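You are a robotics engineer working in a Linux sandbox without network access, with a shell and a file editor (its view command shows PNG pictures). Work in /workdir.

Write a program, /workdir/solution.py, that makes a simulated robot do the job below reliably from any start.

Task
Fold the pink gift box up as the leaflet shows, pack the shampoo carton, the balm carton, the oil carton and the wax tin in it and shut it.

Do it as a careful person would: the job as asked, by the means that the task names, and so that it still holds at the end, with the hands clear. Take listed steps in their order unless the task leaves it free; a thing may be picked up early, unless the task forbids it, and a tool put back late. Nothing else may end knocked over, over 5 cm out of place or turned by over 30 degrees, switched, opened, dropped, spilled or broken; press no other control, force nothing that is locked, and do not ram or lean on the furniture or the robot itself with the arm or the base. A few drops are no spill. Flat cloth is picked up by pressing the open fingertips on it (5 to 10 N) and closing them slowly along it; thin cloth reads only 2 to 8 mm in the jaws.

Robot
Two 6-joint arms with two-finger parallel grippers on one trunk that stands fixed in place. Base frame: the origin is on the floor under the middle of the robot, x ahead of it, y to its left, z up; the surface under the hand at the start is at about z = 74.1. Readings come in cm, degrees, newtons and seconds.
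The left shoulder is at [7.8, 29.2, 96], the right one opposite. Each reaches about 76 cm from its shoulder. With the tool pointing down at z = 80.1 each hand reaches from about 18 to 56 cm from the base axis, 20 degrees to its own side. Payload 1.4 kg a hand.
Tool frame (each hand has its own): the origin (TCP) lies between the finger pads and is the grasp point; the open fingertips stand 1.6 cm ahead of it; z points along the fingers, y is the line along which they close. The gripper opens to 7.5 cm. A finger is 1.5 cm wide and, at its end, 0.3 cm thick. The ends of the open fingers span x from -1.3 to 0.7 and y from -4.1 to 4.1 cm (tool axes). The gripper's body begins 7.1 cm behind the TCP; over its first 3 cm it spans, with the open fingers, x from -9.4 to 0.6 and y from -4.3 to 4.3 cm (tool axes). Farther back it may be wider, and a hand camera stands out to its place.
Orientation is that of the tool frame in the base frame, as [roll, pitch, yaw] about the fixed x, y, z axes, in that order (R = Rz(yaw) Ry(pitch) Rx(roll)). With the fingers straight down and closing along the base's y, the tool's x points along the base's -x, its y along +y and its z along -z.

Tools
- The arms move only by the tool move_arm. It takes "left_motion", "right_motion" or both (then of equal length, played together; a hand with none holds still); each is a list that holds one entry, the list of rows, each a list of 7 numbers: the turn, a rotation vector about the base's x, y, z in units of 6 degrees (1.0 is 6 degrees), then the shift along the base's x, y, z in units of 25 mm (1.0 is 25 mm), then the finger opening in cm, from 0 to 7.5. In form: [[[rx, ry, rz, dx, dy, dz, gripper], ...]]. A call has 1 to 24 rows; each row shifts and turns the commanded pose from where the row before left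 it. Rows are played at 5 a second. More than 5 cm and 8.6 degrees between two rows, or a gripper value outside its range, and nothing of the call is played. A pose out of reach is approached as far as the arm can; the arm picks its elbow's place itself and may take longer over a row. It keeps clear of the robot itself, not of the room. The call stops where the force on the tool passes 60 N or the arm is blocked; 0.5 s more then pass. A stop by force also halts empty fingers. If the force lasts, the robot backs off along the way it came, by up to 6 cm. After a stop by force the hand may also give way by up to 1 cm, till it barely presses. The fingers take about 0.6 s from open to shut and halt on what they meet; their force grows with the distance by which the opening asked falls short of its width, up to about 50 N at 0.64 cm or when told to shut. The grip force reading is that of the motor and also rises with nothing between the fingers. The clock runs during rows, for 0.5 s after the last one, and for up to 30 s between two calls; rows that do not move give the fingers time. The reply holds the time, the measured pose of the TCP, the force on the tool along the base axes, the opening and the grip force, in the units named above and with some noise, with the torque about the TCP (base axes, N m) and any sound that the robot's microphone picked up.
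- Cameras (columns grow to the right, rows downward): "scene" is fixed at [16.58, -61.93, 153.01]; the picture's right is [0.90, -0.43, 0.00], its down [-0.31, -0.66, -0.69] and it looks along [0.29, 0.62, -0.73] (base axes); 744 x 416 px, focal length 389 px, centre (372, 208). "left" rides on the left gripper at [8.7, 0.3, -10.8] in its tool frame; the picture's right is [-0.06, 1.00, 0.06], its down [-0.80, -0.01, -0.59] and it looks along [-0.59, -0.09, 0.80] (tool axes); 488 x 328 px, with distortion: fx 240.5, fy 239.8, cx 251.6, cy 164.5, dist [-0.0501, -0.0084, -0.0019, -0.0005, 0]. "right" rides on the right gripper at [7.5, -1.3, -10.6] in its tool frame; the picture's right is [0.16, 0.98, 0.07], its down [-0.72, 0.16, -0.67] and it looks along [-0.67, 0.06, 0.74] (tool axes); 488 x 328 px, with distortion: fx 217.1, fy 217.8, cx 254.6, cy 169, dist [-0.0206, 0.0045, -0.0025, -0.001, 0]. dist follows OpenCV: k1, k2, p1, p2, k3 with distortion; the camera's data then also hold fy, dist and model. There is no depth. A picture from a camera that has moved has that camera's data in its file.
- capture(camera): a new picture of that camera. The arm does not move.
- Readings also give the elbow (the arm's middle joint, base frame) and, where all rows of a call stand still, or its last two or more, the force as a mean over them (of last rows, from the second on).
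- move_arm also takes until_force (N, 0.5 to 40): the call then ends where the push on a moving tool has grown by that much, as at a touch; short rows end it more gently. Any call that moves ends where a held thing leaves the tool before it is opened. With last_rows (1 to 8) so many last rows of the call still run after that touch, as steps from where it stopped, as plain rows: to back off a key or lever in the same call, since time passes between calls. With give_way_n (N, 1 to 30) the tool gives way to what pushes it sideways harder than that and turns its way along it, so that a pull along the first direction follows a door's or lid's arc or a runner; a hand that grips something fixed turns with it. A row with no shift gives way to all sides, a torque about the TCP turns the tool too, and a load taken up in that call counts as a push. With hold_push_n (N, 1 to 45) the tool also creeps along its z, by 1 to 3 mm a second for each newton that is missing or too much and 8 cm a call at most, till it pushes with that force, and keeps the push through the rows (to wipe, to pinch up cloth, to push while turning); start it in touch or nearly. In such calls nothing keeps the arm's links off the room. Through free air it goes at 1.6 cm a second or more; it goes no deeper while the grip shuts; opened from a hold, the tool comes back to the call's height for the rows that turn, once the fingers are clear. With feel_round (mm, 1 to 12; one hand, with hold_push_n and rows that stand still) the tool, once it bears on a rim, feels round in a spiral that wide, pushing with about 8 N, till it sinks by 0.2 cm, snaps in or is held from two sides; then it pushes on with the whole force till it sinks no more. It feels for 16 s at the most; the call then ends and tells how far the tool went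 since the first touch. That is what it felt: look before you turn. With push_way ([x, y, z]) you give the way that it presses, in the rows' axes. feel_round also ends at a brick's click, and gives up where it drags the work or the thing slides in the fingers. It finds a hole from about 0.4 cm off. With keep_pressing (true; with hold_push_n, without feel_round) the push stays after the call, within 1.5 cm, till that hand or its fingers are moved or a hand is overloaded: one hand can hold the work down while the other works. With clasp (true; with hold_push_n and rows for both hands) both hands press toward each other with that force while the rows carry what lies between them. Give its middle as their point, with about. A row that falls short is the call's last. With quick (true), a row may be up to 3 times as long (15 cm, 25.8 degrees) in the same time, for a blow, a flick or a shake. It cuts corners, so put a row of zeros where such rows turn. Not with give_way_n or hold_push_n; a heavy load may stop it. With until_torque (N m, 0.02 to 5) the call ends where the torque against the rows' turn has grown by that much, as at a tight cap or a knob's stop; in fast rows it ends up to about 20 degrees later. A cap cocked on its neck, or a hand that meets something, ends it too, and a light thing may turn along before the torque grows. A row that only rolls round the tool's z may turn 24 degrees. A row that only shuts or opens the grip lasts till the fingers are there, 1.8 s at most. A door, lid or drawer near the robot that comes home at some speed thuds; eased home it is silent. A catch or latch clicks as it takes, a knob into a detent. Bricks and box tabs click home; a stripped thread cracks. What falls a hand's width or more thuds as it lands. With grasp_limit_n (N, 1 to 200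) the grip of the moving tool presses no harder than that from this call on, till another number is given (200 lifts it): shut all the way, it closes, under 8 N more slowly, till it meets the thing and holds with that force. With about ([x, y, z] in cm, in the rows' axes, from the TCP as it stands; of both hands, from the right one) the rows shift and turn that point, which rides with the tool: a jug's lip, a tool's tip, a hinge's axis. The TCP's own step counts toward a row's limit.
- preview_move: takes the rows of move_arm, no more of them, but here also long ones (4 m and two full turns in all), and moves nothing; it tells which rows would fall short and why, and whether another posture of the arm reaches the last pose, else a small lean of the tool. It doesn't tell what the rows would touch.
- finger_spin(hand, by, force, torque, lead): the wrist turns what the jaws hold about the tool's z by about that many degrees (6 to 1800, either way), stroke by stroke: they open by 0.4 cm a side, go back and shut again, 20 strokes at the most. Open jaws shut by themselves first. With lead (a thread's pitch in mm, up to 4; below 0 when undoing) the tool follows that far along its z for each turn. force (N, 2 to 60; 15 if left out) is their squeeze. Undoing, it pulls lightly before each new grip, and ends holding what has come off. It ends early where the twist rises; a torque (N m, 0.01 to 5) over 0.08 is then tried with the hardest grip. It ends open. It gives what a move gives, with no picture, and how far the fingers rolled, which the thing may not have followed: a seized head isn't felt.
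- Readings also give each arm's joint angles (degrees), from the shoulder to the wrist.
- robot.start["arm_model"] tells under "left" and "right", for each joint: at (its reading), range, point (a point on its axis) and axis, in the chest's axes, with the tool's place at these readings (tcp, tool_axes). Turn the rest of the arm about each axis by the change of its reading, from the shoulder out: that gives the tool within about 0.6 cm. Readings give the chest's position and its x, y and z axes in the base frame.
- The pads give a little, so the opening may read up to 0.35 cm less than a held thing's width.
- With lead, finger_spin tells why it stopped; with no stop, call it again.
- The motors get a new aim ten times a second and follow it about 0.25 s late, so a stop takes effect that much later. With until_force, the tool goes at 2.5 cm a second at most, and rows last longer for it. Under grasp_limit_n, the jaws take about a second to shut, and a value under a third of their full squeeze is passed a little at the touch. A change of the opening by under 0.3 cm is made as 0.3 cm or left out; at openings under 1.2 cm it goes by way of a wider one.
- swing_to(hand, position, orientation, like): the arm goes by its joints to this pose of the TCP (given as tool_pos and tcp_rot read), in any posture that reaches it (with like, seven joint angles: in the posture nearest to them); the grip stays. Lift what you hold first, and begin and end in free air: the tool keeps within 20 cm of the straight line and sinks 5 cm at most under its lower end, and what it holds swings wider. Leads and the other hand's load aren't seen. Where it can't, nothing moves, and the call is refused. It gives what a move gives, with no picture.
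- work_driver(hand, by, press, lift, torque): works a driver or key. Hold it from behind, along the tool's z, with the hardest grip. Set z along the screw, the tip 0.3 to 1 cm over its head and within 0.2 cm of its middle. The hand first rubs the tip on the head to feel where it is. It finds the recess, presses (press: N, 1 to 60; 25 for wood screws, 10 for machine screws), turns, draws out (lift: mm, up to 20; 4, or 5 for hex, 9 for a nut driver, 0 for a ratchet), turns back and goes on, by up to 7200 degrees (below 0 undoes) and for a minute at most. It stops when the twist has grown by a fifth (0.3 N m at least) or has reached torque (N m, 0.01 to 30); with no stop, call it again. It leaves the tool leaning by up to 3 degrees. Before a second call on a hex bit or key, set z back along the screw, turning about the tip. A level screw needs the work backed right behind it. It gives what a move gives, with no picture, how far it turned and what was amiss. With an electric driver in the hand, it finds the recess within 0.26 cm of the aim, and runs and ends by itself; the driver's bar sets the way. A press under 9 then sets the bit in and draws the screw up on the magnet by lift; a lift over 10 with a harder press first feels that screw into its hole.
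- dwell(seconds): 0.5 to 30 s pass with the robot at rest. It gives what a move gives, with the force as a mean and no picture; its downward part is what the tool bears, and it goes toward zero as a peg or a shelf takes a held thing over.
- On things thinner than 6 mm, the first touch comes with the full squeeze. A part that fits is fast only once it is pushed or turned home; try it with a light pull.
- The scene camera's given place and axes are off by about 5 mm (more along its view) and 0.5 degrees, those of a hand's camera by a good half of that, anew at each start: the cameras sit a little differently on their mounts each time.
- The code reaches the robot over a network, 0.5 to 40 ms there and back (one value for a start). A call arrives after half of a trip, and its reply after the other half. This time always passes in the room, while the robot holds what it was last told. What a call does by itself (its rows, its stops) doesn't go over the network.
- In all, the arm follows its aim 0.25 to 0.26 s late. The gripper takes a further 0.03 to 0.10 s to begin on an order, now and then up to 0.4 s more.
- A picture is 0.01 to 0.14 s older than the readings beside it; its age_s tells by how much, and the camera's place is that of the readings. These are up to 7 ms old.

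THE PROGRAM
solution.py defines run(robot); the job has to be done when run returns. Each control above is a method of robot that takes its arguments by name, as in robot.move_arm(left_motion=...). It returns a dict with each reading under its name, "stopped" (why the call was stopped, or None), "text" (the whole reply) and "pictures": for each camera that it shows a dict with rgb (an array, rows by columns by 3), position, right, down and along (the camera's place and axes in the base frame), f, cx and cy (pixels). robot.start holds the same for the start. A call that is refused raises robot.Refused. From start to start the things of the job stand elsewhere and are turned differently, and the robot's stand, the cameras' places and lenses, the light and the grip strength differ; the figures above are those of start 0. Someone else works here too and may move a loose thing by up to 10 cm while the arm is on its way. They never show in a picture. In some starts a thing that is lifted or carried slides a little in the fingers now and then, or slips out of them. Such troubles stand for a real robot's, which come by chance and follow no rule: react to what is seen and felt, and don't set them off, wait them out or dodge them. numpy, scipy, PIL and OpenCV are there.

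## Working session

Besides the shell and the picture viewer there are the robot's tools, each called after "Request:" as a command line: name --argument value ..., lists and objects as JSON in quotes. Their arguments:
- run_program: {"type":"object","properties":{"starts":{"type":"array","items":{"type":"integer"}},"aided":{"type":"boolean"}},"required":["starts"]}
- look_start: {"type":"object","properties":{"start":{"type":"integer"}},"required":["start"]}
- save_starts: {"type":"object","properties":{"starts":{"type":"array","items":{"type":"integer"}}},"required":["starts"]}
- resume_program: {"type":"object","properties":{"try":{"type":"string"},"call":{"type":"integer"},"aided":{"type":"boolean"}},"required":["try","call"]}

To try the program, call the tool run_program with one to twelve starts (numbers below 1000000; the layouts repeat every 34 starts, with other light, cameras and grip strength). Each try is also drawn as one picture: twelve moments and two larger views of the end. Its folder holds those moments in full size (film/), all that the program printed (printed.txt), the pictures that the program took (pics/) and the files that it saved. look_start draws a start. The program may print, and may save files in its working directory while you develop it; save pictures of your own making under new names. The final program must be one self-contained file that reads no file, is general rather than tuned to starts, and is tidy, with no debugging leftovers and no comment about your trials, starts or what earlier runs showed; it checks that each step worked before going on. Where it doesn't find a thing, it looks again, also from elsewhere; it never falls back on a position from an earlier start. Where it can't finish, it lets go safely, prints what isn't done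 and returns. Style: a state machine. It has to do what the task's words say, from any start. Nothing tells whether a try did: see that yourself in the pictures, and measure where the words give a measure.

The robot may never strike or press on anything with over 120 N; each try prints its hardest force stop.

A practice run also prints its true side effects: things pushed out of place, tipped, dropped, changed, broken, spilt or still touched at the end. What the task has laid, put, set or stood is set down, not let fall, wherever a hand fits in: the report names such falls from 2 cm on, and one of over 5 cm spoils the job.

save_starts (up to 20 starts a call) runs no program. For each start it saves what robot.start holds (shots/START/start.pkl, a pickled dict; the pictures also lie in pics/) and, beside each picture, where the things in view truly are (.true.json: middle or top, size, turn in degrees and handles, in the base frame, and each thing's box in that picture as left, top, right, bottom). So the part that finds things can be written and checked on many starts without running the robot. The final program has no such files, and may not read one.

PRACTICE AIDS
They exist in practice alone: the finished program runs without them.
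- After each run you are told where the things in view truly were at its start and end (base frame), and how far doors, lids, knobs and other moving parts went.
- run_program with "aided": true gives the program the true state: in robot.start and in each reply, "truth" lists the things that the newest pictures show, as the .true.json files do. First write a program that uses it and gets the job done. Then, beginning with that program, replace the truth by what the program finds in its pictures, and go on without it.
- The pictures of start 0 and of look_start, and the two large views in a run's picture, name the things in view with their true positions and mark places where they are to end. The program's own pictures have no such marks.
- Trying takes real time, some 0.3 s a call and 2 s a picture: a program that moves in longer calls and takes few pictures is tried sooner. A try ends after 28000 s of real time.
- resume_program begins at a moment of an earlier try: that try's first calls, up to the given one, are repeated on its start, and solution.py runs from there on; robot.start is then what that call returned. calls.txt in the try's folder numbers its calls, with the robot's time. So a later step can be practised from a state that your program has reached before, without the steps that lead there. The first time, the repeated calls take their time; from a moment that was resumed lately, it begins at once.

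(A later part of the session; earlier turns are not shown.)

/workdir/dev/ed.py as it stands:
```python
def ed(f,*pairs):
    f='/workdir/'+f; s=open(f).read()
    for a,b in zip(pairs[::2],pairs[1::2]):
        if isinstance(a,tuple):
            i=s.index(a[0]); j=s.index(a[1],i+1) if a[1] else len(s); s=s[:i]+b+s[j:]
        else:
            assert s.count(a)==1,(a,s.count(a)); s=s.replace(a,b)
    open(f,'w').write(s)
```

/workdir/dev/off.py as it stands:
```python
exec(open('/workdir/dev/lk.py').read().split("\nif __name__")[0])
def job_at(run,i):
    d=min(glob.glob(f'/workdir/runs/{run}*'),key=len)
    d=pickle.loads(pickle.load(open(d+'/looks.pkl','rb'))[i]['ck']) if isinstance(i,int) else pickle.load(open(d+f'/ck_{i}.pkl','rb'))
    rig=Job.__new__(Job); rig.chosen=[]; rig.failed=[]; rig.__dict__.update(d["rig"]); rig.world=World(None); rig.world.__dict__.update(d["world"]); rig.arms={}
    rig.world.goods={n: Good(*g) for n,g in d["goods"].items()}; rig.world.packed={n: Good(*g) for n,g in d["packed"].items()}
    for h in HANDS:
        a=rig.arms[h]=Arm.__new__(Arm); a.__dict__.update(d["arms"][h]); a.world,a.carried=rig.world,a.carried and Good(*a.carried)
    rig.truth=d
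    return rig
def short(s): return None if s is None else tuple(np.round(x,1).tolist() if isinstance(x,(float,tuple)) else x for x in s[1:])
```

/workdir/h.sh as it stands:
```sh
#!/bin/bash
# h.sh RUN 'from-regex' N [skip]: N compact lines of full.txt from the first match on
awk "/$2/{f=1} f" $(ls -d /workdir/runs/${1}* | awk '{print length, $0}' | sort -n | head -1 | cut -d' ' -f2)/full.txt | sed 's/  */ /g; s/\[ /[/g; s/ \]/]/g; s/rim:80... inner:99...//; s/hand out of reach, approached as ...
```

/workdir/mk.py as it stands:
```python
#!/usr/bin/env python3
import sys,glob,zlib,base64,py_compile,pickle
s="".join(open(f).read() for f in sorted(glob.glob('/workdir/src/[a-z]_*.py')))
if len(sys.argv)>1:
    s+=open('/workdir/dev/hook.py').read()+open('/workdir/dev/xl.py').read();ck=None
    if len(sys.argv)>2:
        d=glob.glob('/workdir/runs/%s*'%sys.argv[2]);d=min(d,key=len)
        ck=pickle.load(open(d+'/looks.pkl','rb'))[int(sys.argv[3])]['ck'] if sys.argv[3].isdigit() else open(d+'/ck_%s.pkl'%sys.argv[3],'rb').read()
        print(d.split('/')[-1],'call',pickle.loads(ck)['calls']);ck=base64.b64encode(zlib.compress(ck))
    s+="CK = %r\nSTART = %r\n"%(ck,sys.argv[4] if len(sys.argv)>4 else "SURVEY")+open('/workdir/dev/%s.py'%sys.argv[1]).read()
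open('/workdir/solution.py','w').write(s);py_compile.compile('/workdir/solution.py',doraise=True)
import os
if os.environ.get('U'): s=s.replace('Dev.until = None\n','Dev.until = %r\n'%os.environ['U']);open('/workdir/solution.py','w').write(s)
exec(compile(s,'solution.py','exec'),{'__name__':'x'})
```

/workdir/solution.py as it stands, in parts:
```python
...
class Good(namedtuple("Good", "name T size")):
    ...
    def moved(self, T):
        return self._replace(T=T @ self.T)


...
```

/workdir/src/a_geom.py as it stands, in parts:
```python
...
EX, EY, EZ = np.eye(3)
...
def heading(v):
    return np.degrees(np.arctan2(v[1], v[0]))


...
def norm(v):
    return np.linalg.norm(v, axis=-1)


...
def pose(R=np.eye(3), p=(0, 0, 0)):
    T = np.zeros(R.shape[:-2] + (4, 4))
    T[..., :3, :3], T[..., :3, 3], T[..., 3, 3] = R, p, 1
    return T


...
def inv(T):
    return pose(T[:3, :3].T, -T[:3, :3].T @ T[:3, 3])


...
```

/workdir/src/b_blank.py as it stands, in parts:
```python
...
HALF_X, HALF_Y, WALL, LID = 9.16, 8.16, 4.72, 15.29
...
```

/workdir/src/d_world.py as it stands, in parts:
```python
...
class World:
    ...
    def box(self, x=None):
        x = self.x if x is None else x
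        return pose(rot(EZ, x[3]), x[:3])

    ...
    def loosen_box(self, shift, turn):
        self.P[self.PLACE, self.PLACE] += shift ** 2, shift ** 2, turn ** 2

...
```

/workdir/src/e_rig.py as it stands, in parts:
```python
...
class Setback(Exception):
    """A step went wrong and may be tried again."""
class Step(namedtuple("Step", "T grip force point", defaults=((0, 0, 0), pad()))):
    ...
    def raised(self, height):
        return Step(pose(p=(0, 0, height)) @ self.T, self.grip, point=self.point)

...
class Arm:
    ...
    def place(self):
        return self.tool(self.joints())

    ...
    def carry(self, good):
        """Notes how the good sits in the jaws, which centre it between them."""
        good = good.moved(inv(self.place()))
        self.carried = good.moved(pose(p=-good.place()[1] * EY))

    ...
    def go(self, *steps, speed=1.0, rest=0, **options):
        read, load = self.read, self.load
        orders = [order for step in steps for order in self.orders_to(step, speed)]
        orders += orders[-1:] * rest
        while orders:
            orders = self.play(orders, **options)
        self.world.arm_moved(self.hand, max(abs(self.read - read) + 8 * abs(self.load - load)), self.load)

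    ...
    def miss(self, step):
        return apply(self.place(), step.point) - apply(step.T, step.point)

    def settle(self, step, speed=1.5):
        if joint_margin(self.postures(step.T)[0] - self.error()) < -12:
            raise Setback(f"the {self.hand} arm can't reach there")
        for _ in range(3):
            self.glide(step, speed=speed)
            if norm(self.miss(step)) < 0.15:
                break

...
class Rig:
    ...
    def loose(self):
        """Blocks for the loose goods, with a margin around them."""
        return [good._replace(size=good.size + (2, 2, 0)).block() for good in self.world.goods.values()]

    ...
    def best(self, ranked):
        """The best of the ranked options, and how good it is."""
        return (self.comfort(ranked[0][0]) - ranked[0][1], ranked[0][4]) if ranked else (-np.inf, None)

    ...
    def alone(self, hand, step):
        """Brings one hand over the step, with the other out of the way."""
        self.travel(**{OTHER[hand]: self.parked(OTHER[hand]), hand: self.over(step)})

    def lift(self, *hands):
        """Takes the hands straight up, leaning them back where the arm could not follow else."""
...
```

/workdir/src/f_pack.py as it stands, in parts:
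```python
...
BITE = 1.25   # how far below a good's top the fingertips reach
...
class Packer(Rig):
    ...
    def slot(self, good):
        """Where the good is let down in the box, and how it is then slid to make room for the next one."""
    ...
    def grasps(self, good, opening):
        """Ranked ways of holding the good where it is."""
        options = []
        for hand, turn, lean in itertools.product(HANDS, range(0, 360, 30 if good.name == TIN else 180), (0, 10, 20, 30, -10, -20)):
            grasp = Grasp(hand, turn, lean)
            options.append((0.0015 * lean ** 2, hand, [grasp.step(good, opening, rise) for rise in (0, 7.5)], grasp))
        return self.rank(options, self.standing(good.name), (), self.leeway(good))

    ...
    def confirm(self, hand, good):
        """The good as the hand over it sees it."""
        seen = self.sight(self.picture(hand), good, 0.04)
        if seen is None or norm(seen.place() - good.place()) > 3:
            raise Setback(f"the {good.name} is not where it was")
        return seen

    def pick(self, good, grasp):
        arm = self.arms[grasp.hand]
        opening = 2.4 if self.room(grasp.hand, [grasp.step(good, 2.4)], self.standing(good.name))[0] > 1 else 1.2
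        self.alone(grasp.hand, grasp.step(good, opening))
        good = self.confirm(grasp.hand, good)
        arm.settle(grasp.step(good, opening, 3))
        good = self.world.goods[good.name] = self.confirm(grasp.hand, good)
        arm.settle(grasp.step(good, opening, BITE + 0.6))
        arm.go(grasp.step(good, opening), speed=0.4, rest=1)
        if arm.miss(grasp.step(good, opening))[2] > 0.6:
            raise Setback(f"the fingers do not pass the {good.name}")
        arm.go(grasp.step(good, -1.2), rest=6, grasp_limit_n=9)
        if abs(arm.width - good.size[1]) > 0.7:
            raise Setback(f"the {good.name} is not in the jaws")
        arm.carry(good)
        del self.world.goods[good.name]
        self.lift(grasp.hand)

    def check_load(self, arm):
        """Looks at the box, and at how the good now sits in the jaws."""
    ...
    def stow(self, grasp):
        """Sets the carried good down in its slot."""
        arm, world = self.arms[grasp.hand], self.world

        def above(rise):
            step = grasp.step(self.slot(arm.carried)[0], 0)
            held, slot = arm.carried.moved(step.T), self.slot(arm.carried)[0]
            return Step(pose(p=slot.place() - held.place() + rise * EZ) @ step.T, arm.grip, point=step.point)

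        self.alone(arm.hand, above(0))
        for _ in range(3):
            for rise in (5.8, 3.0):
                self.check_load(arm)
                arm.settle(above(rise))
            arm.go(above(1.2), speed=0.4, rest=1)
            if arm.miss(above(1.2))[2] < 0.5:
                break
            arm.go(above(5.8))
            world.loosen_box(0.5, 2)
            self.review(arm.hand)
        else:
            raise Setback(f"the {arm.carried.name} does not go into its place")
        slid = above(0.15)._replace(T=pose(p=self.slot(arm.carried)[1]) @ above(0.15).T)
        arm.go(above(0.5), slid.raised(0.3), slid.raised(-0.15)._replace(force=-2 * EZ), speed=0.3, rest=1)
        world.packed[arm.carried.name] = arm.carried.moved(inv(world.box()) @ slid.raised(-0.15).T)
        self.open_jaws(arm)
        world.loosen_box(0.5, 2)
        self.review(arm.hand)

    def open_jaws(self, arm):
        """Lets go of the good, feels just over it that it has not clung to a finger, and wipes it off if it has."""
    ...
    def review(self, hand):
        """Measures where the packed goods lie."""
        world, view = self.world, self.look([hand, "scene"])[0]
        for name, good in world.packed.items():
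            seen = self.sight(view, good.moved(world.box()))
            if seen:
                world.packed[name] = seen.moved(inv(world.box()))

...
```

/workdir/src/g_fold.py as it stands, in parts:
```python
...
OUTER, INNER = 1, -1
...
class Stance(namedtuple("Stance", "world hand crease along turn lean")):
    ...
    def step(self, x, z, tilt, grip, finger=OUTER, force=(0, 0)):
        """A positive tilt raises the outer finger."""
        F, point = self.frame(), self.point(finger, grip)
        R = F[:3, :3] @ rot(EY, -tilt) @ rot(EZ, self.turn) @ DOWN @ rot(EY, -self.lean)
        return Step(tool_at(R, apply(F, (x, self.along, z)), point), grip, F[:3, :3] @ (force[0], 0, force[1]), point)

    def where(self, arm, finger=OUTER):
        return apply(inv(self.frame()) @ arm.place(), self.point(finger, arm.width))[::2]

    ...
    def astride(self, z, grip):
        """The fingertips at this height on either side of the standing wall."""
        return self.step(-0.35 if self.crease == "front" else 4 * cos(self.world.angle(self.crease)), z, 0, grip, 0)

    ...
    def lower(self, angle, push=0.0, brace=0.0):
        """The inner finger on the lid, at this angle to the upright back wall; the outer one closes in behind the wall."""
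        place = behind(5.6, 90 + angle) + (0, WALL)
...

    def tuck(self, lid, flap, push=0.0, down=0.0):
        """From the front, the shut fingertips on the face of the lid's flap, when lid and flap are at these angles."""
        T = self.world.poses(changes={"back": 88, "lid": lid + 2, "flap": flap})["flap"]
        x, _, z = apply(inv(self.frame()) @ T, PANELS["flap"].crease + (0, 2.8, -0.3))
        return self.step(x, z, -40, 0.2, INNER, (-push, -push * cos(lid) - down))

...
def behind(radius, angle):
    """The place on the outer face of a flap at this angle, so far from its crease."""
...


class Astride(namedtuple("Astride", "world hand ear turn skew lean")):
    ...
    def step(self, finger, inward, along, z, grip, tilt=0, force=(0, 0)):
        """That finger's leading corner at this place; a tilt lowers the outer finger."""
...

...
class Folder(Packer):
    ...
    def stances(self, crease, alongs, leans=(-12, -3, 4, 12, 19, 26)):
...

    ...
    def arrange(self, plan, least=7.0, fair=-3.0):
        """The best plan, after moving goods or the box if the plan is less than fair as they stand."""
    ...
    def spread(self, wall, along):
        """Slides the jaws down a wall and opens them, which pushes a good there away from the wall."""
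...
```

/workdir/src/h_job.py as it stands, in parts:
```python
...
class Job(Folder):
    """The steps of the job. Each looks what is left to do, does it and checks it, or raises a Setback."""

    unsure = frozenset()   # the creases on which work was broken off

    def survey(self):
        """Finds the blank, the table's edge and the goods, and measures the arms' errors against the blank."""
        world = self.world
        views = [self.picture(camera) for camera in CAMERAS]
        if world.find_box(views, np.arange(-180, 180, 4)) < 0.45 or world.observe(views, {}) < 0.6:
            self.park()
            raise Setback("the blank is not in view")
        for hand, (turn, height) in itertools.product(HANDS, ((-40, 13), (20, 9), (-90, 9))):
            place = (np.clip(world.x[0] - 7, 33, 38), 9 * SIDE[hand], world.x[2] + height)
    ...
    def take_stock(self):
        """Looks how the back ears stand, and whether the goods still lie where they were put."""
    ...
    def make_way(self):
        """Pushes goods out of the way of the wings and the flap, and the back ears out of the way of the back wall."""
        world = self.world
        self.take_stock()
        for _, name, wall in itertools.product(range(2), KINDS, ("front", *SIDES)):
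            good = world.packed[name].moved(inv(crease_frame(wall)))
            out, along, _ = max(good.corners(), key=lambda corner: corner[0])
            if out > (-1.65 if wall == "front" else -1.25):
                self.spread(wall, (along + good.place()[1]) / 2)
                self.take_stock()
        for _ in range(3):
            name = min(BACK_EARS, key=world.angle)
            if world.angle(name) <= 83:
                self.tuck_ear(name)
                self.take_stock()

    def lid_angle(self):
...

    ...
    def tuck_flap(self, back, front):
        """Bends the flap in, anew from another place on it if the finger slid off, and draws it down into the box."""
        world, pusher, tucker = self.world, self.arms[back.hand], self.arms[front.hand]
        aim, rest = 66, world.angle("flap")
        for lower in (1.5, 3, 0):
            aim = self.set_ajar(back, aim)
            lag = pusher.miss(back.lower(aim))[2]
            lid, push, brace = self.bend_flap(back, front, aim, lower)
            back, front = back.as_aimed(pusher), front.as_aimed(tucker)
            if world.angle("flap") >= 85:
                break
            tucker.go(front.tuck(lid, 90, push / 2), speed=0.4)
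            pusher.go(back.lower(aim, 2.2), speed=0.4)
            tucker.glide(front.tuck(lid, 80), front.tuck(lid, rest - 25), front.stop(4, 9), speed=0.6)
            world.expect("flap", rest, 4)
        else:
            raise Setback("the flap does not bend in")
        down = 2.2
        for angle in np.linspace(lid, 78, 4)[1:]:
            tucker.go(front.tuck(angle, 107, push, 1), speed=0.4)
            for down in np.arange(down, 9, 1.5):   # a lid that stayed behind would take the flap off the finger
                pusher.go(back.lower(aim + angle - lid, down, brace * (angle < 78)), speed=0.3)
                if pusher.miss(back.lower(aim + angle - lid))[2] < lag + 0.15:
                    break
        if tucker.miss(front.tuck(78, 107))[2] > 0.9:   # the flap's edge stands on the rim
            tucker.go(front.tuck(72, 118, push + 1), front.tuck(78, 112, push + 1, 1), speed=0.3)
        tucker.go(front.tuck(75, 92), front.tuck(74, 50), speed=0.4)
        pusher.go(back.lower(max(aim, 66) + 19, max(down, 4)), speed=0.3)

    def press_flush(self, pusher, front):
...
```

```bash
cd /workdir && cat dev/gp.py dev/lk.py; python3 dev/gp.py 132_start6; python3 dev/gp.py 130_start6; grep -n "KINDS" -A6 src/e_goods.py | head -20; ./h.sh 132 '==' 75 | grep -v "^ [lr] "
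```

```text
exec(open('/workdir/dev/off.py').read())
for d in sorted(sum([glob.glob(f'/workdir/runs/{r}*') for r in sys.argv[1].split(',')],[])):
    try: c=pickle.load(open(d+'/ck_pack.pkl','rb'))
    except Exception: continue
    b=c['box'];B=inv(pose(rot(EZ,b['yaw']),b['centre']));s=d.split('/')[-1]
    for n in KINDS:
        t=c['things'][n];g=Good(*c['packed'][n]);p=apply(B,t['centre']);e=g.corners()
        s+=" |%s x[%.1f %.1f] y[%.1f %.1f] e%.1f,%.1f z%.1f"%(n[0],e[:,0].min(),e[:,0].max(),e[:,1].min(),e[:,1].max(),*(p-g.place())[:2],p[2])
    print(s)
exec(open('/workdir/dev/t2.py').read())
def looks(run): return pickle.load(open(min(glob.glob(f'/workdir/runs/{run}*/looks.pkl'),key=len),'rb'))
def wof(l,after=True):
    W=World(l['mounts']);W.x=(l['x1'] if after else l['x']).copy();W.P=l['P'].copy()
    if len(W.x)==60: W.x=np.r_[W.x,np.zeros(12)];W.P=np.pad(W.P,(0,12));W.P[60:,60:]=np.eye(12)*1e-4
    return W
if __name__=="__main__" and len(sys.argv)>2:
    L=looks(sys.argv[1]);ims=[]
    for a in sys.argv[2:]:
        i=int(a.rstrip('lrsp'));cams=a[len(str(i)):]
        for d in L[i]['views']:
            if d['camera'][0] in cams or not cams.strip('p'):
                v=unslim(d);im=v.rgb.astype(np.uint8) if 'p' in cams else draw(wof(L[i]),v)
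                if v.camera=='scene':
                    c=v.project(v.T,L[i]['x'][:3]+(0,4,3)).astype(int);x0=int(np.clip(c[0]-122,0,744-244));y0=int(np.clip(c[1]-82,0,416-164))
                    im=cv2.resize(v.rgb.astype(np.uint8),None,fx=2,fy=2,interpolation=cv2.INTER_CUBIC) if 'p' in cams else draw(wof(L[i]),v,scale=2);im=im[2*y0:2*y0+328,2*x0:2*x0+488]
                ims.append(lab(im,f'{i}{v.camera[0]}'))
    mont(ims,3)
132_start6 |b x[-7.6 -3.7] y[-4.5 6.0] e0.2,-0.1 z1.3 |s x[-3.3 6.4] y[2.7 7.4] e-0.0,-0.0 z1.2 |o x[3.9 7.1] y[-7.9 0.7] e0.0,0.4 z1.3 |w x[-2.2 3.0] y[-4.1 1.0] e-0.1,-0.2 z1.3
6:KINDS = {   # tint and usual size
7-    "balm carton": (Tint(130, 38, 0.17, 1.1), (10.7, 3.65, 2.2)),
8-    "shampoo carton": (Tint(208, 24, 0.33, 1.1), (10.1, 4.4, 2.2)),
9-    "oil carton": (Tint(42, 16, 0.35, 1.1), (8.0, 2.6, 2.2)),
10-    TIN: (Tint(2, 16, 0.52, 1.1), (5.3, 5.3, 2.2)),
11-}
12-COMPASS = rot(EZ, np.arange(0, 360, 10))[:, :2, 0]
--
39:    mask = cv2.morphologyEx(view.tinted(KINDS[name][0]), cv2.MORPH_OPEN, np.ones((3, 3))) * view.free
40-    mask = cv2.morphologyEx(mask, cv2.MORPH_CLOSE, np.ones((7, 7)))
41-    hulls = [cv2.convexHull(contour) for contour in cv2.findContours(mask, cv2.RETR_EXTERNAL, cv2.CHAIN_APPROX_SIMPLE)[0]]
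42-    return [np.float32(hull[:, 0]) for hull in hulls if cv2.contourArea(hull) > 60]
43-
44-
45-def fit_good(view, eye, blob, guess, poses, resize):
--
76:    size = np.array(KINDS[name][1])
77-    for blob in blobs(view, name):
78-        middle, sides, turn = cv2.minAreaRect(np.float32(view.on_plane(eye, blob, z + 1.5)[:, :2]))
79-        if 12 < middle[0] < 82 and abs(middle[1]) < 68 and 0.3 < np.prod(sides) / np.prod(size[:2]) < 3.5:
== pack
 look#0 c1591 0.00 [0. 0. -0.3 -0.3] be-:93/90 be+:84/84
 spread front 6.2
 look#1 c1595 rs 0.93 [0. 0. -0.3 -0.3] 
 look#2 c1601 rs 0.92 [0. -0. -0.3 -0.5] 
 look#3 c1611 0.00 [-0. -0. -0.3 -0.5] be-:94/90 be+:84/84
 spread front 6.0
 look#4 c1615 rs 0.92 [0. -0. -0.3 -0.5] 
 look#5 c1621 rs 0.91 [-0. -0.1 -0.3 0.1] 
 look#6 c1631 0.00 [-0. -0. -0.3 0.2] be-:93/90 be+:83/84
CK pack c1631 t=2117 be-=90 s-=89 w-=96 back=2 fe-=90 inner=96 front=89 rim=83 flap=57 s+=89 w+=95 fe+=90 be+=84 box=38.7,-0.5,-18,t0
 cpu 27
== shut
 look#7 c1636 lrs 0.87 [-0. -0. -0.3 0.2] 
 raise_lid left back 0 -90 35 lid 28.2
 look#8 c1642 lrs 0.87 [-0. -0. -0.3 0.2] 
 look#9 c1652 lrs 0.85 [0.1 -0. -0.3 0.4] back:90/90 lid:28/27 be+:84/90
 look#10 c1660 lrs 0.75 [0. -0.1 -0.3 0.2] w-:101/96 back:87/90 lid:69/66
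 bend_flap left back 0 -90 35 right front 0 90 -12 66 1.5
 look#11 c1664 r 0.80 [0. 0. -0.3 0.4] 
 look#12 c1680 lrs 0.82 [0.1 -0. -0.3 0.6] w-:102/96 flap:76/106
```

```bash
cd /workdir && ./h.sh 127_start6 'pick oil' 48; grep -n "def spread" -A28 src/g_fold.py
```

```text
 pick oil carton Grasp(hand='right', turn=180, lean=20)
 l [-17.5 32.8 17.9] m [0.2 0.3 0.5] F [0 0 0] g5.2/0 
 realign left [-0.4 0.6 -0.8 0.2 -0. -0.5] [0.1 0.2 -0.2 0.2 0.1 -0.3] False
 r [29.2 -27.2 7.8] m [-0.1 -0.4 0.2] F [-4 0 0] g4.9/0 
SETBACK the oil carton is not where it was confirm ['pack', 'f', 'pick']
 cpu 6
== recover
 l [-17.7 32.7 17.4] m [-0. 0.1 -0.] F [-1 -1 1] g5.2/0 
 r [29.3 -27.2 7.5] m [0. -0. -0.2] F [4 2 0] g4.9/0 
 l [-17.8 32.8 17.3] m [-0.1 0.1 -0.] F [-1 -1 0] g7.5/0 
 r [29.4 -27.3 7.4] m [0.1 -0.1 -0.1] F [0 -1 1] g7.5/0 
 l [-17.8 32.9 17.3] m [-0.1 0.1 0.] F [0 0 -1] g7.5/0 
 r [29.4 -27.4 7.4] m [0. -0.1 -0.1] F [0 1 0] g7.5/0 
 r [3.8 -36. 17.6] m [0.1 0.2 0.2] F [-1 0 0] g7.5/0 
 look#152 c1506 lrs 0.86 [0.1 0. -0.3 -0.2] back:1/1 lid:1/0
 l [-16.4 12. 20.4] m [0.1 -0.1 -0.] F [0 1 1] g0.5/0 
 r [-6.8 -18.2 20.4] m [0.2 0.3 0.] F [-2 -1 0] g0.5/0 
 l [-6.8 18.7 15.3] m [0.3 -0.1 -0.1] F [3 0 0] g0.5/0 
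 r [2.3 -11.8 15.2] m [-0.1 -0. -0.2] F [1 1 -1] g0.5/0 
 look#153 c1516 0.00 [0.1 0. -0.3 -0.3] back:1/1 lid:0/0
 look#154 c1519 lrs 0.89 [0.1 0. -0.3 -0.3] 
 cpu 18
== pack
 look#155 c1522 lrs 0.89 [0. 0. -0.3 -0.3] 
 pick oil carton Grasp(hand='right', turn=180, lean=30)
 l [-17.8 32.7 17.5] m [-0.2 0.1 0.1] F [-2 1 0] g0.5/0 
 r [35.7 -27.8 7.6] m [0.1 -0.5 0.] F [4 1 0] g4.9/0 
 r [36.3 -26.5 4.1] m [-0.1 -0. 0.1] F [3 1 0] g4.9/0 
 r [36.4 -26.5 3.9] m [-0. -0. -0.1] F [3 1 0] g4.9/0 
 r [36.8 -26.4 3.2] m [0.2 0.1 0.3] F [-5 -1 2] g4.9/0 
 r [36.8 -26.3 3.] m [0.1 0.1 0.1] F [0 0 0] g4.9/0 
 r [36.5 -26.5 2.3] m [-0.2 -0. -0.6] F [-2 0 0] g4.9/0 
 r [36.6 -26.4 1.3] m [-0.1 0. 0.3] F [1 0 -1] g4.9/0 
 r [36.6 -26.4 1.3] m [-0.1 0. 0.2] F [0 0 -2] g2.5/12 
 r [36. -26.5 7.4] m [-0.1 -0.1 -0.1] F [-2 0 1] g2.5/13 
 stow Grasp(hand='right', turn=0, lean=30)
 r [5.5 -3. 8.4] m [-0.2 -0.1 -0.1] F [-1 -1 0] g2.5/13 
 look#156 c1536 r 0.80 [0.1 0. -0.3 -0.3] 
 r [5.5 -2.5 7.2] m [-0.2 0.1 -0.2] F [-1 0 0] g2.5/12 
 r [5.6 -2.5 7.2] m [-0. 0.1 -0.2] F [0 -1 0] g2.5/13 
 r [5.7 -2.5 7.2] m [-0. 0. -0.2] F [1 0 0] g2.5/12 
 look#157 c1540 r 0.73 [0.1 0. -0.3 -0.3] 
 r [5.8 -2.5 4.7] m [0.1 0.1 0.2] F [0 -1 -1] g2.5/12 
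 r [5.7 -2.6 4.6] m [0. -0. 0.] F [0 -1 0] g2.5/12 
 r [5.7 -2.6 3.] m [0. 0.1 0.2] F [0 1 0] g2.5/12 
 r [5.5 -2.5 1.2] m [-0.2 -0.6 -0.4] F [0 0 0] g2.5/12 
 r [5.6 -3.1 0.8] m [0.1 -0.1 0.] F [0 -1 0] g2.5/12 
 r [5.5 -3.2 0.8] m [-0.1 -0.1 -0.] F [1 -1 0] g3.5/0 
400:    def spread(self, wall, along):
401-        """Slides the jaws down a wall and opens them, which pushes a good there away from the wall."""
402-        along, more = (np.clip(along, -6, 6), 0.6) if wall == "front" else (np.clip(along, -4.5, 4.5), 0)
403-        stance = self.best(self.rank([(cost, s.hand, [s.astride(7, 3.5), s.astride(1.5, 3.0)], s)
404-                                      for cost, s in self.stances(wall, [along])], self.loose(), self.standing()))[1]
405-        if stance:
406-            arm = self.arms[stance.hand]
407-            self.alone(stance.hand, stance.astride(7, 3.5))
408-            self.look_again([stance.hand, "scene"])
409-            arm.settle(stance.astride(5.8, 3.5))
410-            arm.go(*[stance.astride(z, grip + more) for z, grip in ((3.5, 3), (3.5, 0.5), (1.7, 0.7), (1.5, 2.7))], speed=0.3, rest=2)
411-            self.lift(stance.hand)
412-            self.world.loosen_box(0.8, 2)
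413-            self.review(stance.hand)
414-
415-    def straddle(self, stance, x, press):
416-        """Presses the inner finger on the card at x, and tells at which tilt the outer one just leaves the table."""
417-        arm, lowest = self.arms[stance.hand], np.inf
418-        arm.glide(stance.step(x, 2.5, -5, WIDE, INNER))
419-        self.look([stance.hand])
420-        arm.settle(stance.step(x, 1.2, -5, WIDE, INNER))
421-        arm.go(stance.pinch(x, -5, WIDE, 0), stance.pinch(x, -5, WIDE, 5), speed=0.3)
422-        for tilt in range(-5, 4):
423-            arm.go(stance.pin(x, tilt, WIDE, press), speed=0.5)
424-            lowest = min(lowest, stance.where(arm)[1])
425-            if stance.where(arm)[1] > lowest + 0.15:
426-                break
427-        return tilt - (stance.where(arm)[1] - lowest) / WIDE / RAD
428-
```

```bash
cd /workdir && sed -n 230,400p src/g_fold.py
```

```text
        self.travel(**{hold.hand: self.over(hold.step()), hand: self.over(step)})
        self.look_again()
        self.press(hold, force)

    def look_again(self, cameras=CAMERAS, doubts=None):
        """A look that also makes sure that the box still is where the step was planned for."""
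        before = self.world.x[:2].copy()
        self.look(cameras, doubts)
        if self.world.match < 0.6 and not doubts:
            self.inspect(cameras)
        if norm(self.world.x[:2] - before) > 2.5 or self.world.match < 0.35:
            raise Setback("the box has been moved")

    def track(self, place):
        """The panels' poses as the box goes straight to this place (x, y, yaw), with the lid laid flat."""
        track = []
        for between in np.linspace(self.world.x[World.PLACE], place, 6):
            with self.world.box_at(between):
                track.append(self.world.poses(changes={name: 0 for name in NAMES if "back" in lineage(name)}))
        return track

    def pushed(self, track):
        """Each good that lies in the box's track, with the place to which the box would push it."""
        for good in list(self.world.goods.values()):
            gaps = [min(block_distance(good.dots() - 2 * EZ, *block).min() for block in panel_blocks(poses)) for poses in track]
            met = np.less(gaps, min(gaps[0] - 0.2, 1.0))
            if met.any():
                yield good, apply(track[-1]["floor"] @ inv(track[met.argmax() - 1]["floor"]), good.place())

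    def toll(self, place):
        """What speaks against bringing the box to this place: goods in the way, or the leaflet."""
        track = self.track(place)
        gaps = [min(self.off_leaflet(corners_of(block)).min() for block in panel_blocks(poses)) for poses in track]
        if min(gaps) < min(gaps[0] - 0.2, 1.0):
            return np.inf
        return sum(2 + 0.5 * norm(end - good.place()) for good, end in self.pushed(track))

    def put_aside(self, good, track):
        """Moves a good out of the box's track, if a hand can take it; tells whether it did."""
        ease, grasp = self.best(self.grasps(good, 1.6))
        if ease > -6:
            self.pick(good, grasp)
            self.set_down(self.arms[grasp.hand], [block for poses in track[1::2] for block in panel_blocks(poses)])
        return ease > -6

    def move_box(self, place):
        """Brings the box to this place, after putting aside the goods that it would cover, or push far or toward the edge."""
        track = self.track(place)
        met = list(self.pushed(track))
        for good, end in met:
            if self.world.angle("back") > 5 or self.inland(end) < 7 or norm(end - good.place()) > 7:
                self.put_aside(good, track)
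        (self.drag if self.handles() else self.slide)(place)
        if met:
            self.seek_goods([good.name for good, _ in met])

    def clear_for(self, plan, enough):
        """Puts aside a good that hinders the plan, if that would be good enough with none about; tells whether it did."""
        world = self.world
        with world.without(KINDS):
            free = plan()[0]
        for name, good in list(world.goods.items()) if free > enough else ():
            with world.without(set(KINDS) - {name}):
                hinders = plan()[0] < free - 1.5
            if hinders and self.put_aside(good, []):
                self.seek_goods([name])
                return True
        return False

    def berths(self, least):
        """Places between the arms, so far behind the table's edge at least, to which the box could be brought."""
        world, berths = self.world, []
        square = world.x[3] + wrap(heading(world.table[:, 0]) - world.x[3], 180)
        yaws = square + np.arange(-28, 29, 14) if self.handles() else [world.x[3]]
        for depth, aside, yaw in itertools.product(np.arange(least, 22, 3), range(-16, 17, 8), yaws):
            x = (world.table[:3, 3] @ world.table[:3, 0] + depth - aside * world.table[1, 0]) / world.table[0, 0]
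            if 33 < x and (x < 41 or depth < 17):
                berths.append(np.array([x, aside, yaw]))
        return sorted(berths, key=lambda place: norm((place - world.x[World.PLACE]) * (1, 1, 0.3)))

    def better_berth(self, plan, best, least, fair):
        """A place for the box at which the plan beats this score, or None."""
        berth = None
        for place in self.berths(least):
            toll, met = self.toll(place), [good.name for good, _ in self.pushed(self.track(place))]
            if toll < -best:
                with self.world.box_at(place), self.world.without(met):
                    best, berth = max((best, berth), (plan()[0] - toll, place), key=lambda pair: pair[0])
            if berth is not None and best > fair + 0.5:
                break
        return berth

    def arrange(self, plan, least=7.0, fair=-3.0):
        """The best plan, after moving goods or the box if the plan is less than fair as they stand."""
        for moves_left in range(5, -1, -1):
            found, brink = plan(), 5 * max(least - 1.5 - self.inland(self.world.x[:3]), 0)
            if found[0] - brink >= fair or not moves_left:
                break
            if not self.clear_for(plan, max(fair + brink - 2, found[0] + 1.5)):
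                berth = self.better_berth(plan, found[0] - brink + 1, least, fair)
                if berth is None:
                    break
                self.move_box(berth)
        if found[1] is None:
            raise Setback("the hands have no room for the next step")
        self.chosen = [choice[1:] for choice in found[1:]]
        return found[1:]

    def slide(self, place):
        """Presses lightly on the flat blank and slides it to this place (x, y, yaw)."""
        world, options = self.world, []
        for _, cost, hand, _, hold in self.holds([(x, y) for x in (0, -4, 4, -7, 7) for y in (6, 0)], grip=2.0, force=8):
            with world.box_at(place):
                room = self.room(hand, [hold.step(-11 * EZ), hold.step().raised(7)], (), self.standing())[0]
            if room > -1:
                options.append((cost - self.comfort(room), hand, [hold.step(), hold.step().raised(7)], hold))
        hold = self.best(self.rank(options, self.loose(), self.standing()))[1]
        if hold is None:
            return self.slide(self.halfway(place))
        self.alone(hold.hand, hold.step())
        self.look_again([hold.hand, "scene"])
        self.press(hold, 8)
        pull = 2.5 * unit(np.append(place[:2] - world.x[:2], 0))
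        world.x[:2] = place[:2]
        self.arms[hold.hand].go(hold.step(pull - 8 * EZ), speed=0.7, rest=1)
        world.loosen_box(1, 8)
        self.release(hold)
        self.look()

    def halfway(self, place):
        here = self.world.x[World.PLACE]
        if norm(place - here) < 6:
            raise Setback("no hand can move the box")
        return (here + place) / 2

    def handles(self):
        """The walls that stand, and by which the box can be drawn."""
        return [name for name in (*SIDES, "front") if abs(self.world.angle(name) - 90) < 16]

    def drag(self, place):
        """Takes the box by a wall and draws it to this place (x, y, yaw)."""
        world, here, options = self.world, self.world.x[World.PLACE], []
        for cost, s in itertools.chain(*[self.stances(name, (0, -4, 4)) for name in self.handles()]):
            with world.box_at(place):
                room = self.room(s.hand, [s.astride(7, 3.5), s.astride(2.8, 3.5)], (), self.standing())[0]
            if room > -1:
                options.append((cost - self.comfort(room), s.hand, [s.astride(7, 3.5), s.astride(2.8, 3.5)], s))
        stance = self.best(self.rank(options, self.loose(), self.standing()))[1]
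        if stance is None:
            return self.drag(self.halfway(place))
        arm = self.arms[stance.hand]
        self.alone(stance.hand, stance.astride(7, 3.5))
        self.look_again([stance.hand, "scene"])
        arm.settle(stance.astride(5.8, 3.5))
        arm.go(stance.astride(2.8, 3.5), stance.astride(2.8, 0), speed=0.6, rest=2, grasp_limit_n=35)
        if not 0.08 < arm.width < 1.4 or arm.miss(stance.astride(2.8, 0))[2] > 1.2:
            raise Setback("the wall is not in the jaws")
        grasp, path = inv(arm.place()) @ world.box(), []
        for between in np.linspace(world.x[World.PLACE], place, 5):
            with world.box_at(between):
                path.append(stance.astride(3.0, 0))
        arm.go(*path, speed=0.7, rest=1)
        box = arm.place() @ grasp
        world.x[World.PLACE] = *box[:2, 3], here[2] + wrap(heading(box[:, 0]) - here[2])
        world.loosen_box(1, 5)
        arm.relax()
        arm.go(arm.here()._replace(grip=3.5), grasp_limit_n=200)
        self.lift(stance.hand)
        self.look()

    def spread(self, wall, along):
```

```bash
cd /workdir && cp -r src dev/old/src_132 && cat > /tmp/e.py <<'EOF'
exec(open('dev/ed.py').read())
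ed('src/f_pack.py',
'''        good = self.world.goods[good.name] = self.confirm(grasp.hand, good)
        arm.settle(grasp.step(good, opening, BITE + 0.6))
''','''        good = self.world.goods[good.name] = self.confirm(grasp.hand, good)
        self.close_jaws(good, grasp, opening)
        del self.world.goods[good.name]
        self.lift(grasp.hand)

    def close_jaws(self, good, grasp, opening):
        arm = self.arms[grasp.hand]
        arm.settle(grasp.step(good, opening, BITE + 0.6))
''',
'''        arm.carry(good)
        del self.world.goods[good.name]
        self.lift(grasp.hand)

    def check_load''','''        arm.carry(good)

    def check_load''',
'''        slid = above(0.15)._replace(T=pose(p=self.slot(arm.carried)[1]) @ above(0.15).T)
        arm.go(above(0.5), slid.raised(0.3), slid.raised(-0.15)._replace(force=-2 * EZ), speed=0.3, rest=1)
        world.packed[arm.carried.name] = arm.carried.moved(inv(world.box()) @ slid.raised(-0.15).T)
        self.open_jaws(arm)
        world.loosen_box(0.5, 2)
        self.review(arm.hand)
''','''        self.shove(arm, above(0), self.slot(arm.carried)[1])

    def shove(self, arm, start, shift):
        """Shifts the carried good just over the box's floor, on which it stands at the start step, and lets go of it."""
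        world, end, push = self.world, start._replace(T=pose(p=shift) @ start.T), np.zeros(3)
        arm.go(start.raised(0.5), speed=0.3)
        for _ in range(3):
            arm.go(end.raised(0.45)._replace(force=push), speed=0.3, rest=1)
            if norm(arm.miss(end)[:2]) < 0.3:
                break
            push = np.clip(push - 3 * arm.miss(end) * (1, 1, 0), -3, 3)
        arm.go(end._replace(force=-2 * EZ), speed=0.3, rest=1)
        world.packed[arm.carried.name] = arm.carried.moved(inv(world.box()) @ end.T)
        self.open_jaws(arm)
        world.loosen_box(0.5, 2)
        self.review(arm.hand)
''')
ed('src/g_fold.py',
'''        along, more = (np.clip(along, -6, 6), 0.6) if wall == "front" else (np.clip(along, -4.5, 4.5), 0)
''','',
'''self.stances(wall, [along])], self.loose()''','''self.stances(wall, [along])], self.loose()''',
'''stance.astride(z, grip + more) for''','''stance.astride(z, grip) for''',
'''    def straddle(self, stance, x, press):''','''    def shove_back(self, name, length):
        """Takes a packed good again, to shift it so far toward the back wall."""
        world = self.world
        grasp, = self.arrange(lambda: self.best(self.grasps(world.packed[name].moved(world.box()), 1.2)), 8, -8)
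        self.alone(grasp.hand, grasp.step(world.packed[name].moved(world.box()), 1.2))
        self.review(grasp.hand)
        good = world.packed[name].moved(world.box())
        self.close_jaws(good, grasp, 1.2)
        self.shove(self.arms[grasp.hand], grasp.step(good, -1.2), length * world.box()[:3, 1])

    def straddle(self, stance, x, press):''',
'''    def tuck(self, lid, flap, push=0.0, down=0.0):''','''    def lowered(self, arm):
        """The angle to which the hand has brought the lid."""
        return heading(self.where(arm, INNER) - (0, WALL)) - heading(behind(5.6, 90))

    def tuck(self, lid, flap, push=0.0, down=0.0):''')
ed('src/h_job.py',
'''            if out > (-1.65 if wall == "front" else -1.25):
                self.spread(wall, (along + good.place()[1]) / 2)
                self.take_stock()
''','''            if out > (-1.65 if wall == "front" else -1.25) and self.shifted.count((name, wall)) < 2:
                self.shifted += ((name, wall),)
                if wall == "front":
                    self.shove_back(name, out + 2)
                else:
                    self.spread(wall, np.clip((along + good.place()[1]) / 2, -4.5, 4.5))
                self.take_stock()
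''',
'''    unsure = frozenset()   # the creases on which work was broken off
''','''    unsure = frozenset()   # the creases on which work was broken off
    shifted = ()   # each try at shifting a packed good: which good, and away from which wall
''',
'''            lag = pusher.miss(back.lower(aim))[2]
''','''            offset = self.lid_angle() - back.lowered(pusher)
''',
'''        down = 2.2
        for angle in np.linspace(lid, 78, 4)[1:]:
            tucker.go(front.tuck(angle, 107, push, 1), speed=0.4)
            for down in np.arange(down, 9, 1.5):   # a lid that stayed behind would take the flap off the finger
                pusher.go(back.lower(aim + angle - lid, down, brace * (angle < 78)), speed=0.3)
                if pusher.miss(back.lower(aim + angle - lid))[2] < lag + 0.15:
                    break
        if tucker.miss(front.tuck(78, 107))[2] > 0.9:   # the flap's edge stands on the rim
            tucker.go(front.tuck(72, 118, push + 1), front.tuck(78, 112, push + 1, 1), speed=0.3)
        tucker.go(front.tuck(75, 92), front.tuck(74, 50), speed=0.4)
        pusher.go(back.lower(max(aim, 66) + 19, max(down, 4)), speed=0.3)
''','''        angle, down, stalls = lid - lower, 2.2, 0
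        while angle < 79 and down < 9:   # a finger that got ahead of the lid would slip off the flap's edge
            pusher.go(back.lower(angle - offset + 3, down, brace), speed=0.3, rest=1)
            before, angle = angle, back.lowered(pusher) + offset
            down, stalls = (down + 1, stalls + (angle > 72)) if angle < before + 0.8 else (down, 0)
            lid = min(max(lid, angle + max(lower, 1)), 78)
            tucker.go(front.tuck(lid, 107 + 2 * stalls, push + 0.3 * stalls, 1), speed=0.4)
        tucker.go(front.tuck(lid - 3, 92), front.tuck(lid - 4, 50), speed=0.4)
        if angle < 75:
            raise Setback("the flap does not go in")
        pusher.go(back.lower(85 - min(offset, 0), 4), speed=0.3)
''')
EOF
python3 /tmp/e.py; python3 - <<'EOF'
exec(open('/workdir/dev/off.py').read())
print(heading(behind(5.6,90)), heading(behind(5.6,160))-70)
EOF
./mk.py x2 127_start6 162 PACK
```

```text
88.55419937428141 87.14997942687074
127_start6 call 1581
```

Request:
resume_program --try "127_start6" --call 1581 --aided true

```text
start 6: the program ran to its end; ended at 2230 s after 142 calls; force stops 0; side effects: none; picture: runs/133_start6/film.png
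truly, at the start (base frame, cm): pink gift box middle [50.7, 5.0, 74.1], turned 0.0 degrees; shampoo carton middle [42.9, 43.4, 75.0], turned 44.0 degrees; pink gift box inside top [50.7, 5.2, 74.3], turned 0.0 degrees; balm carton middle [38.0, -36.3, 75.1], turned -124.0 degrees; oil carton middle [59.1, -35.0, 75.1], turned 164.0 degrees; wax tin middle [32.5, -5.3, 75.1], turned -33.0 degrees; pink gift box left back ear middle [39.2, 15.5, 74.1], turned to 0.0 degrees (shut 90.0, open 0.0); pink gift box left side middle [39.2, 5.0, 74.1], turned to 0.0 degrees (shut 90.0, open 0.0); pink gift box left lid wing middle [40.2, 25.8, 74.1], turned to 0.0 degrees (shut 90.0, open 0.0); pink gift box back wall middle [50.7, 15.6, 74.1], turned to -0.0 degrees (shut 90.0, open 0.0); pink gift box left front ear middle [39.2, -5.7, 74.1], turned to -0.0 degrees (shut 90.0, open 0.0); pink gift box lid middle [50.7, 25.6, 74.1], turned to 0.0 degrees (shut 90.0, open 0.0); pink gift box inner wall middle [50.7, -10.8, 74.1], turned to 0.0 degrees (shut 90.0, open 0.0); pink gift box front wall middle [50.7, -5.5, 74.1], turned to -0.0 degrees (shut 90.0, open 0.0); pink gift box wall top middle [50.7, -8.2, 74.1], turned to -0.0 degrees (shut 90.0, open 0.0); pink gift box lid flap middle [50.6, 35.1, 74.1], turned to 0.0 degrees (shut 90.0, open 0.0)
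truly, at the end (base frame, cm): pink gift box wall top middle [36.3, -8.3, 78.9], turned to 83.3 degrees (shut 90.0, open 0.0); pink gift box left back ear middle [36.1, 8.7, 76.5], turned to 89.5 degrees (shut 90.0, open 0.0); pink gift box front wall middle [36.2, -8.6, 76.5], turned to 89.4 degrees (shut 90.0, open 0.0); pink gift box inner wall middle [36.4, -7.9, 76.6], turned to 95.8 degrees (shut 90.0, open 0.0); pink gift box back wall middle [42.3, 6.7, 76.5], turned to 87.5 degrees (shut 90.0, open 0.0); pink gift box left side middle [30.7, 2.4, 76.5], turned to 89.6 degrees (shut 90.0, open 0.0); pink gift box right side middle [47.7, -4.4, 76.5], turned to 89.6 degrees (shut 90.0, open 0.0); pink gift box lid middle [39.5, -0.3, 78.5], turned to 94.5 degrees (shut 90.0, open 0.0)
truly, parts that move: pink gift box left back ear turns from 90 (shut) to 0 (open) degrees: 0 at the start, 0 to 91.7 on the way, 89.5 at the end; pink gift box left side turns from 90 (shut) to 0 (open) degrees: 0 at the start, 0 to 89.6 on the way, 89.6 at the end; pink gift box left lid wing turns from 90 (shut) to 0 (open) degrees: 0 at the start, 0 to 96.3 on the way, 95.7 at the end; pink gift box back wall turns from 90 (shut) to 0 (open) degrees: -0 at the start, -0 to 90.5 on the way, 87.5 at the end; pink gift box left front ear turns from 90 (shut) to 0 (open) degrees: -0 at the start, -0 to -0 on the way, -0 at the end; pink gift box lid turns from 90 (shut) to 0 (open) degrees: 0 at the start, 0 to 94.5 on the way, 94.5 at the end; pink gift box inner wall turns from 90 (shut) to 0 (open) degrees: 0 at the start, 0 to 95.9 on the way, 95.8 at the end; pink gift box front wall turns from 90 (shut) to 0 (open) degrees: -0 at the start, -0 to 89.5 on the way, 89.4 at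 the end
```

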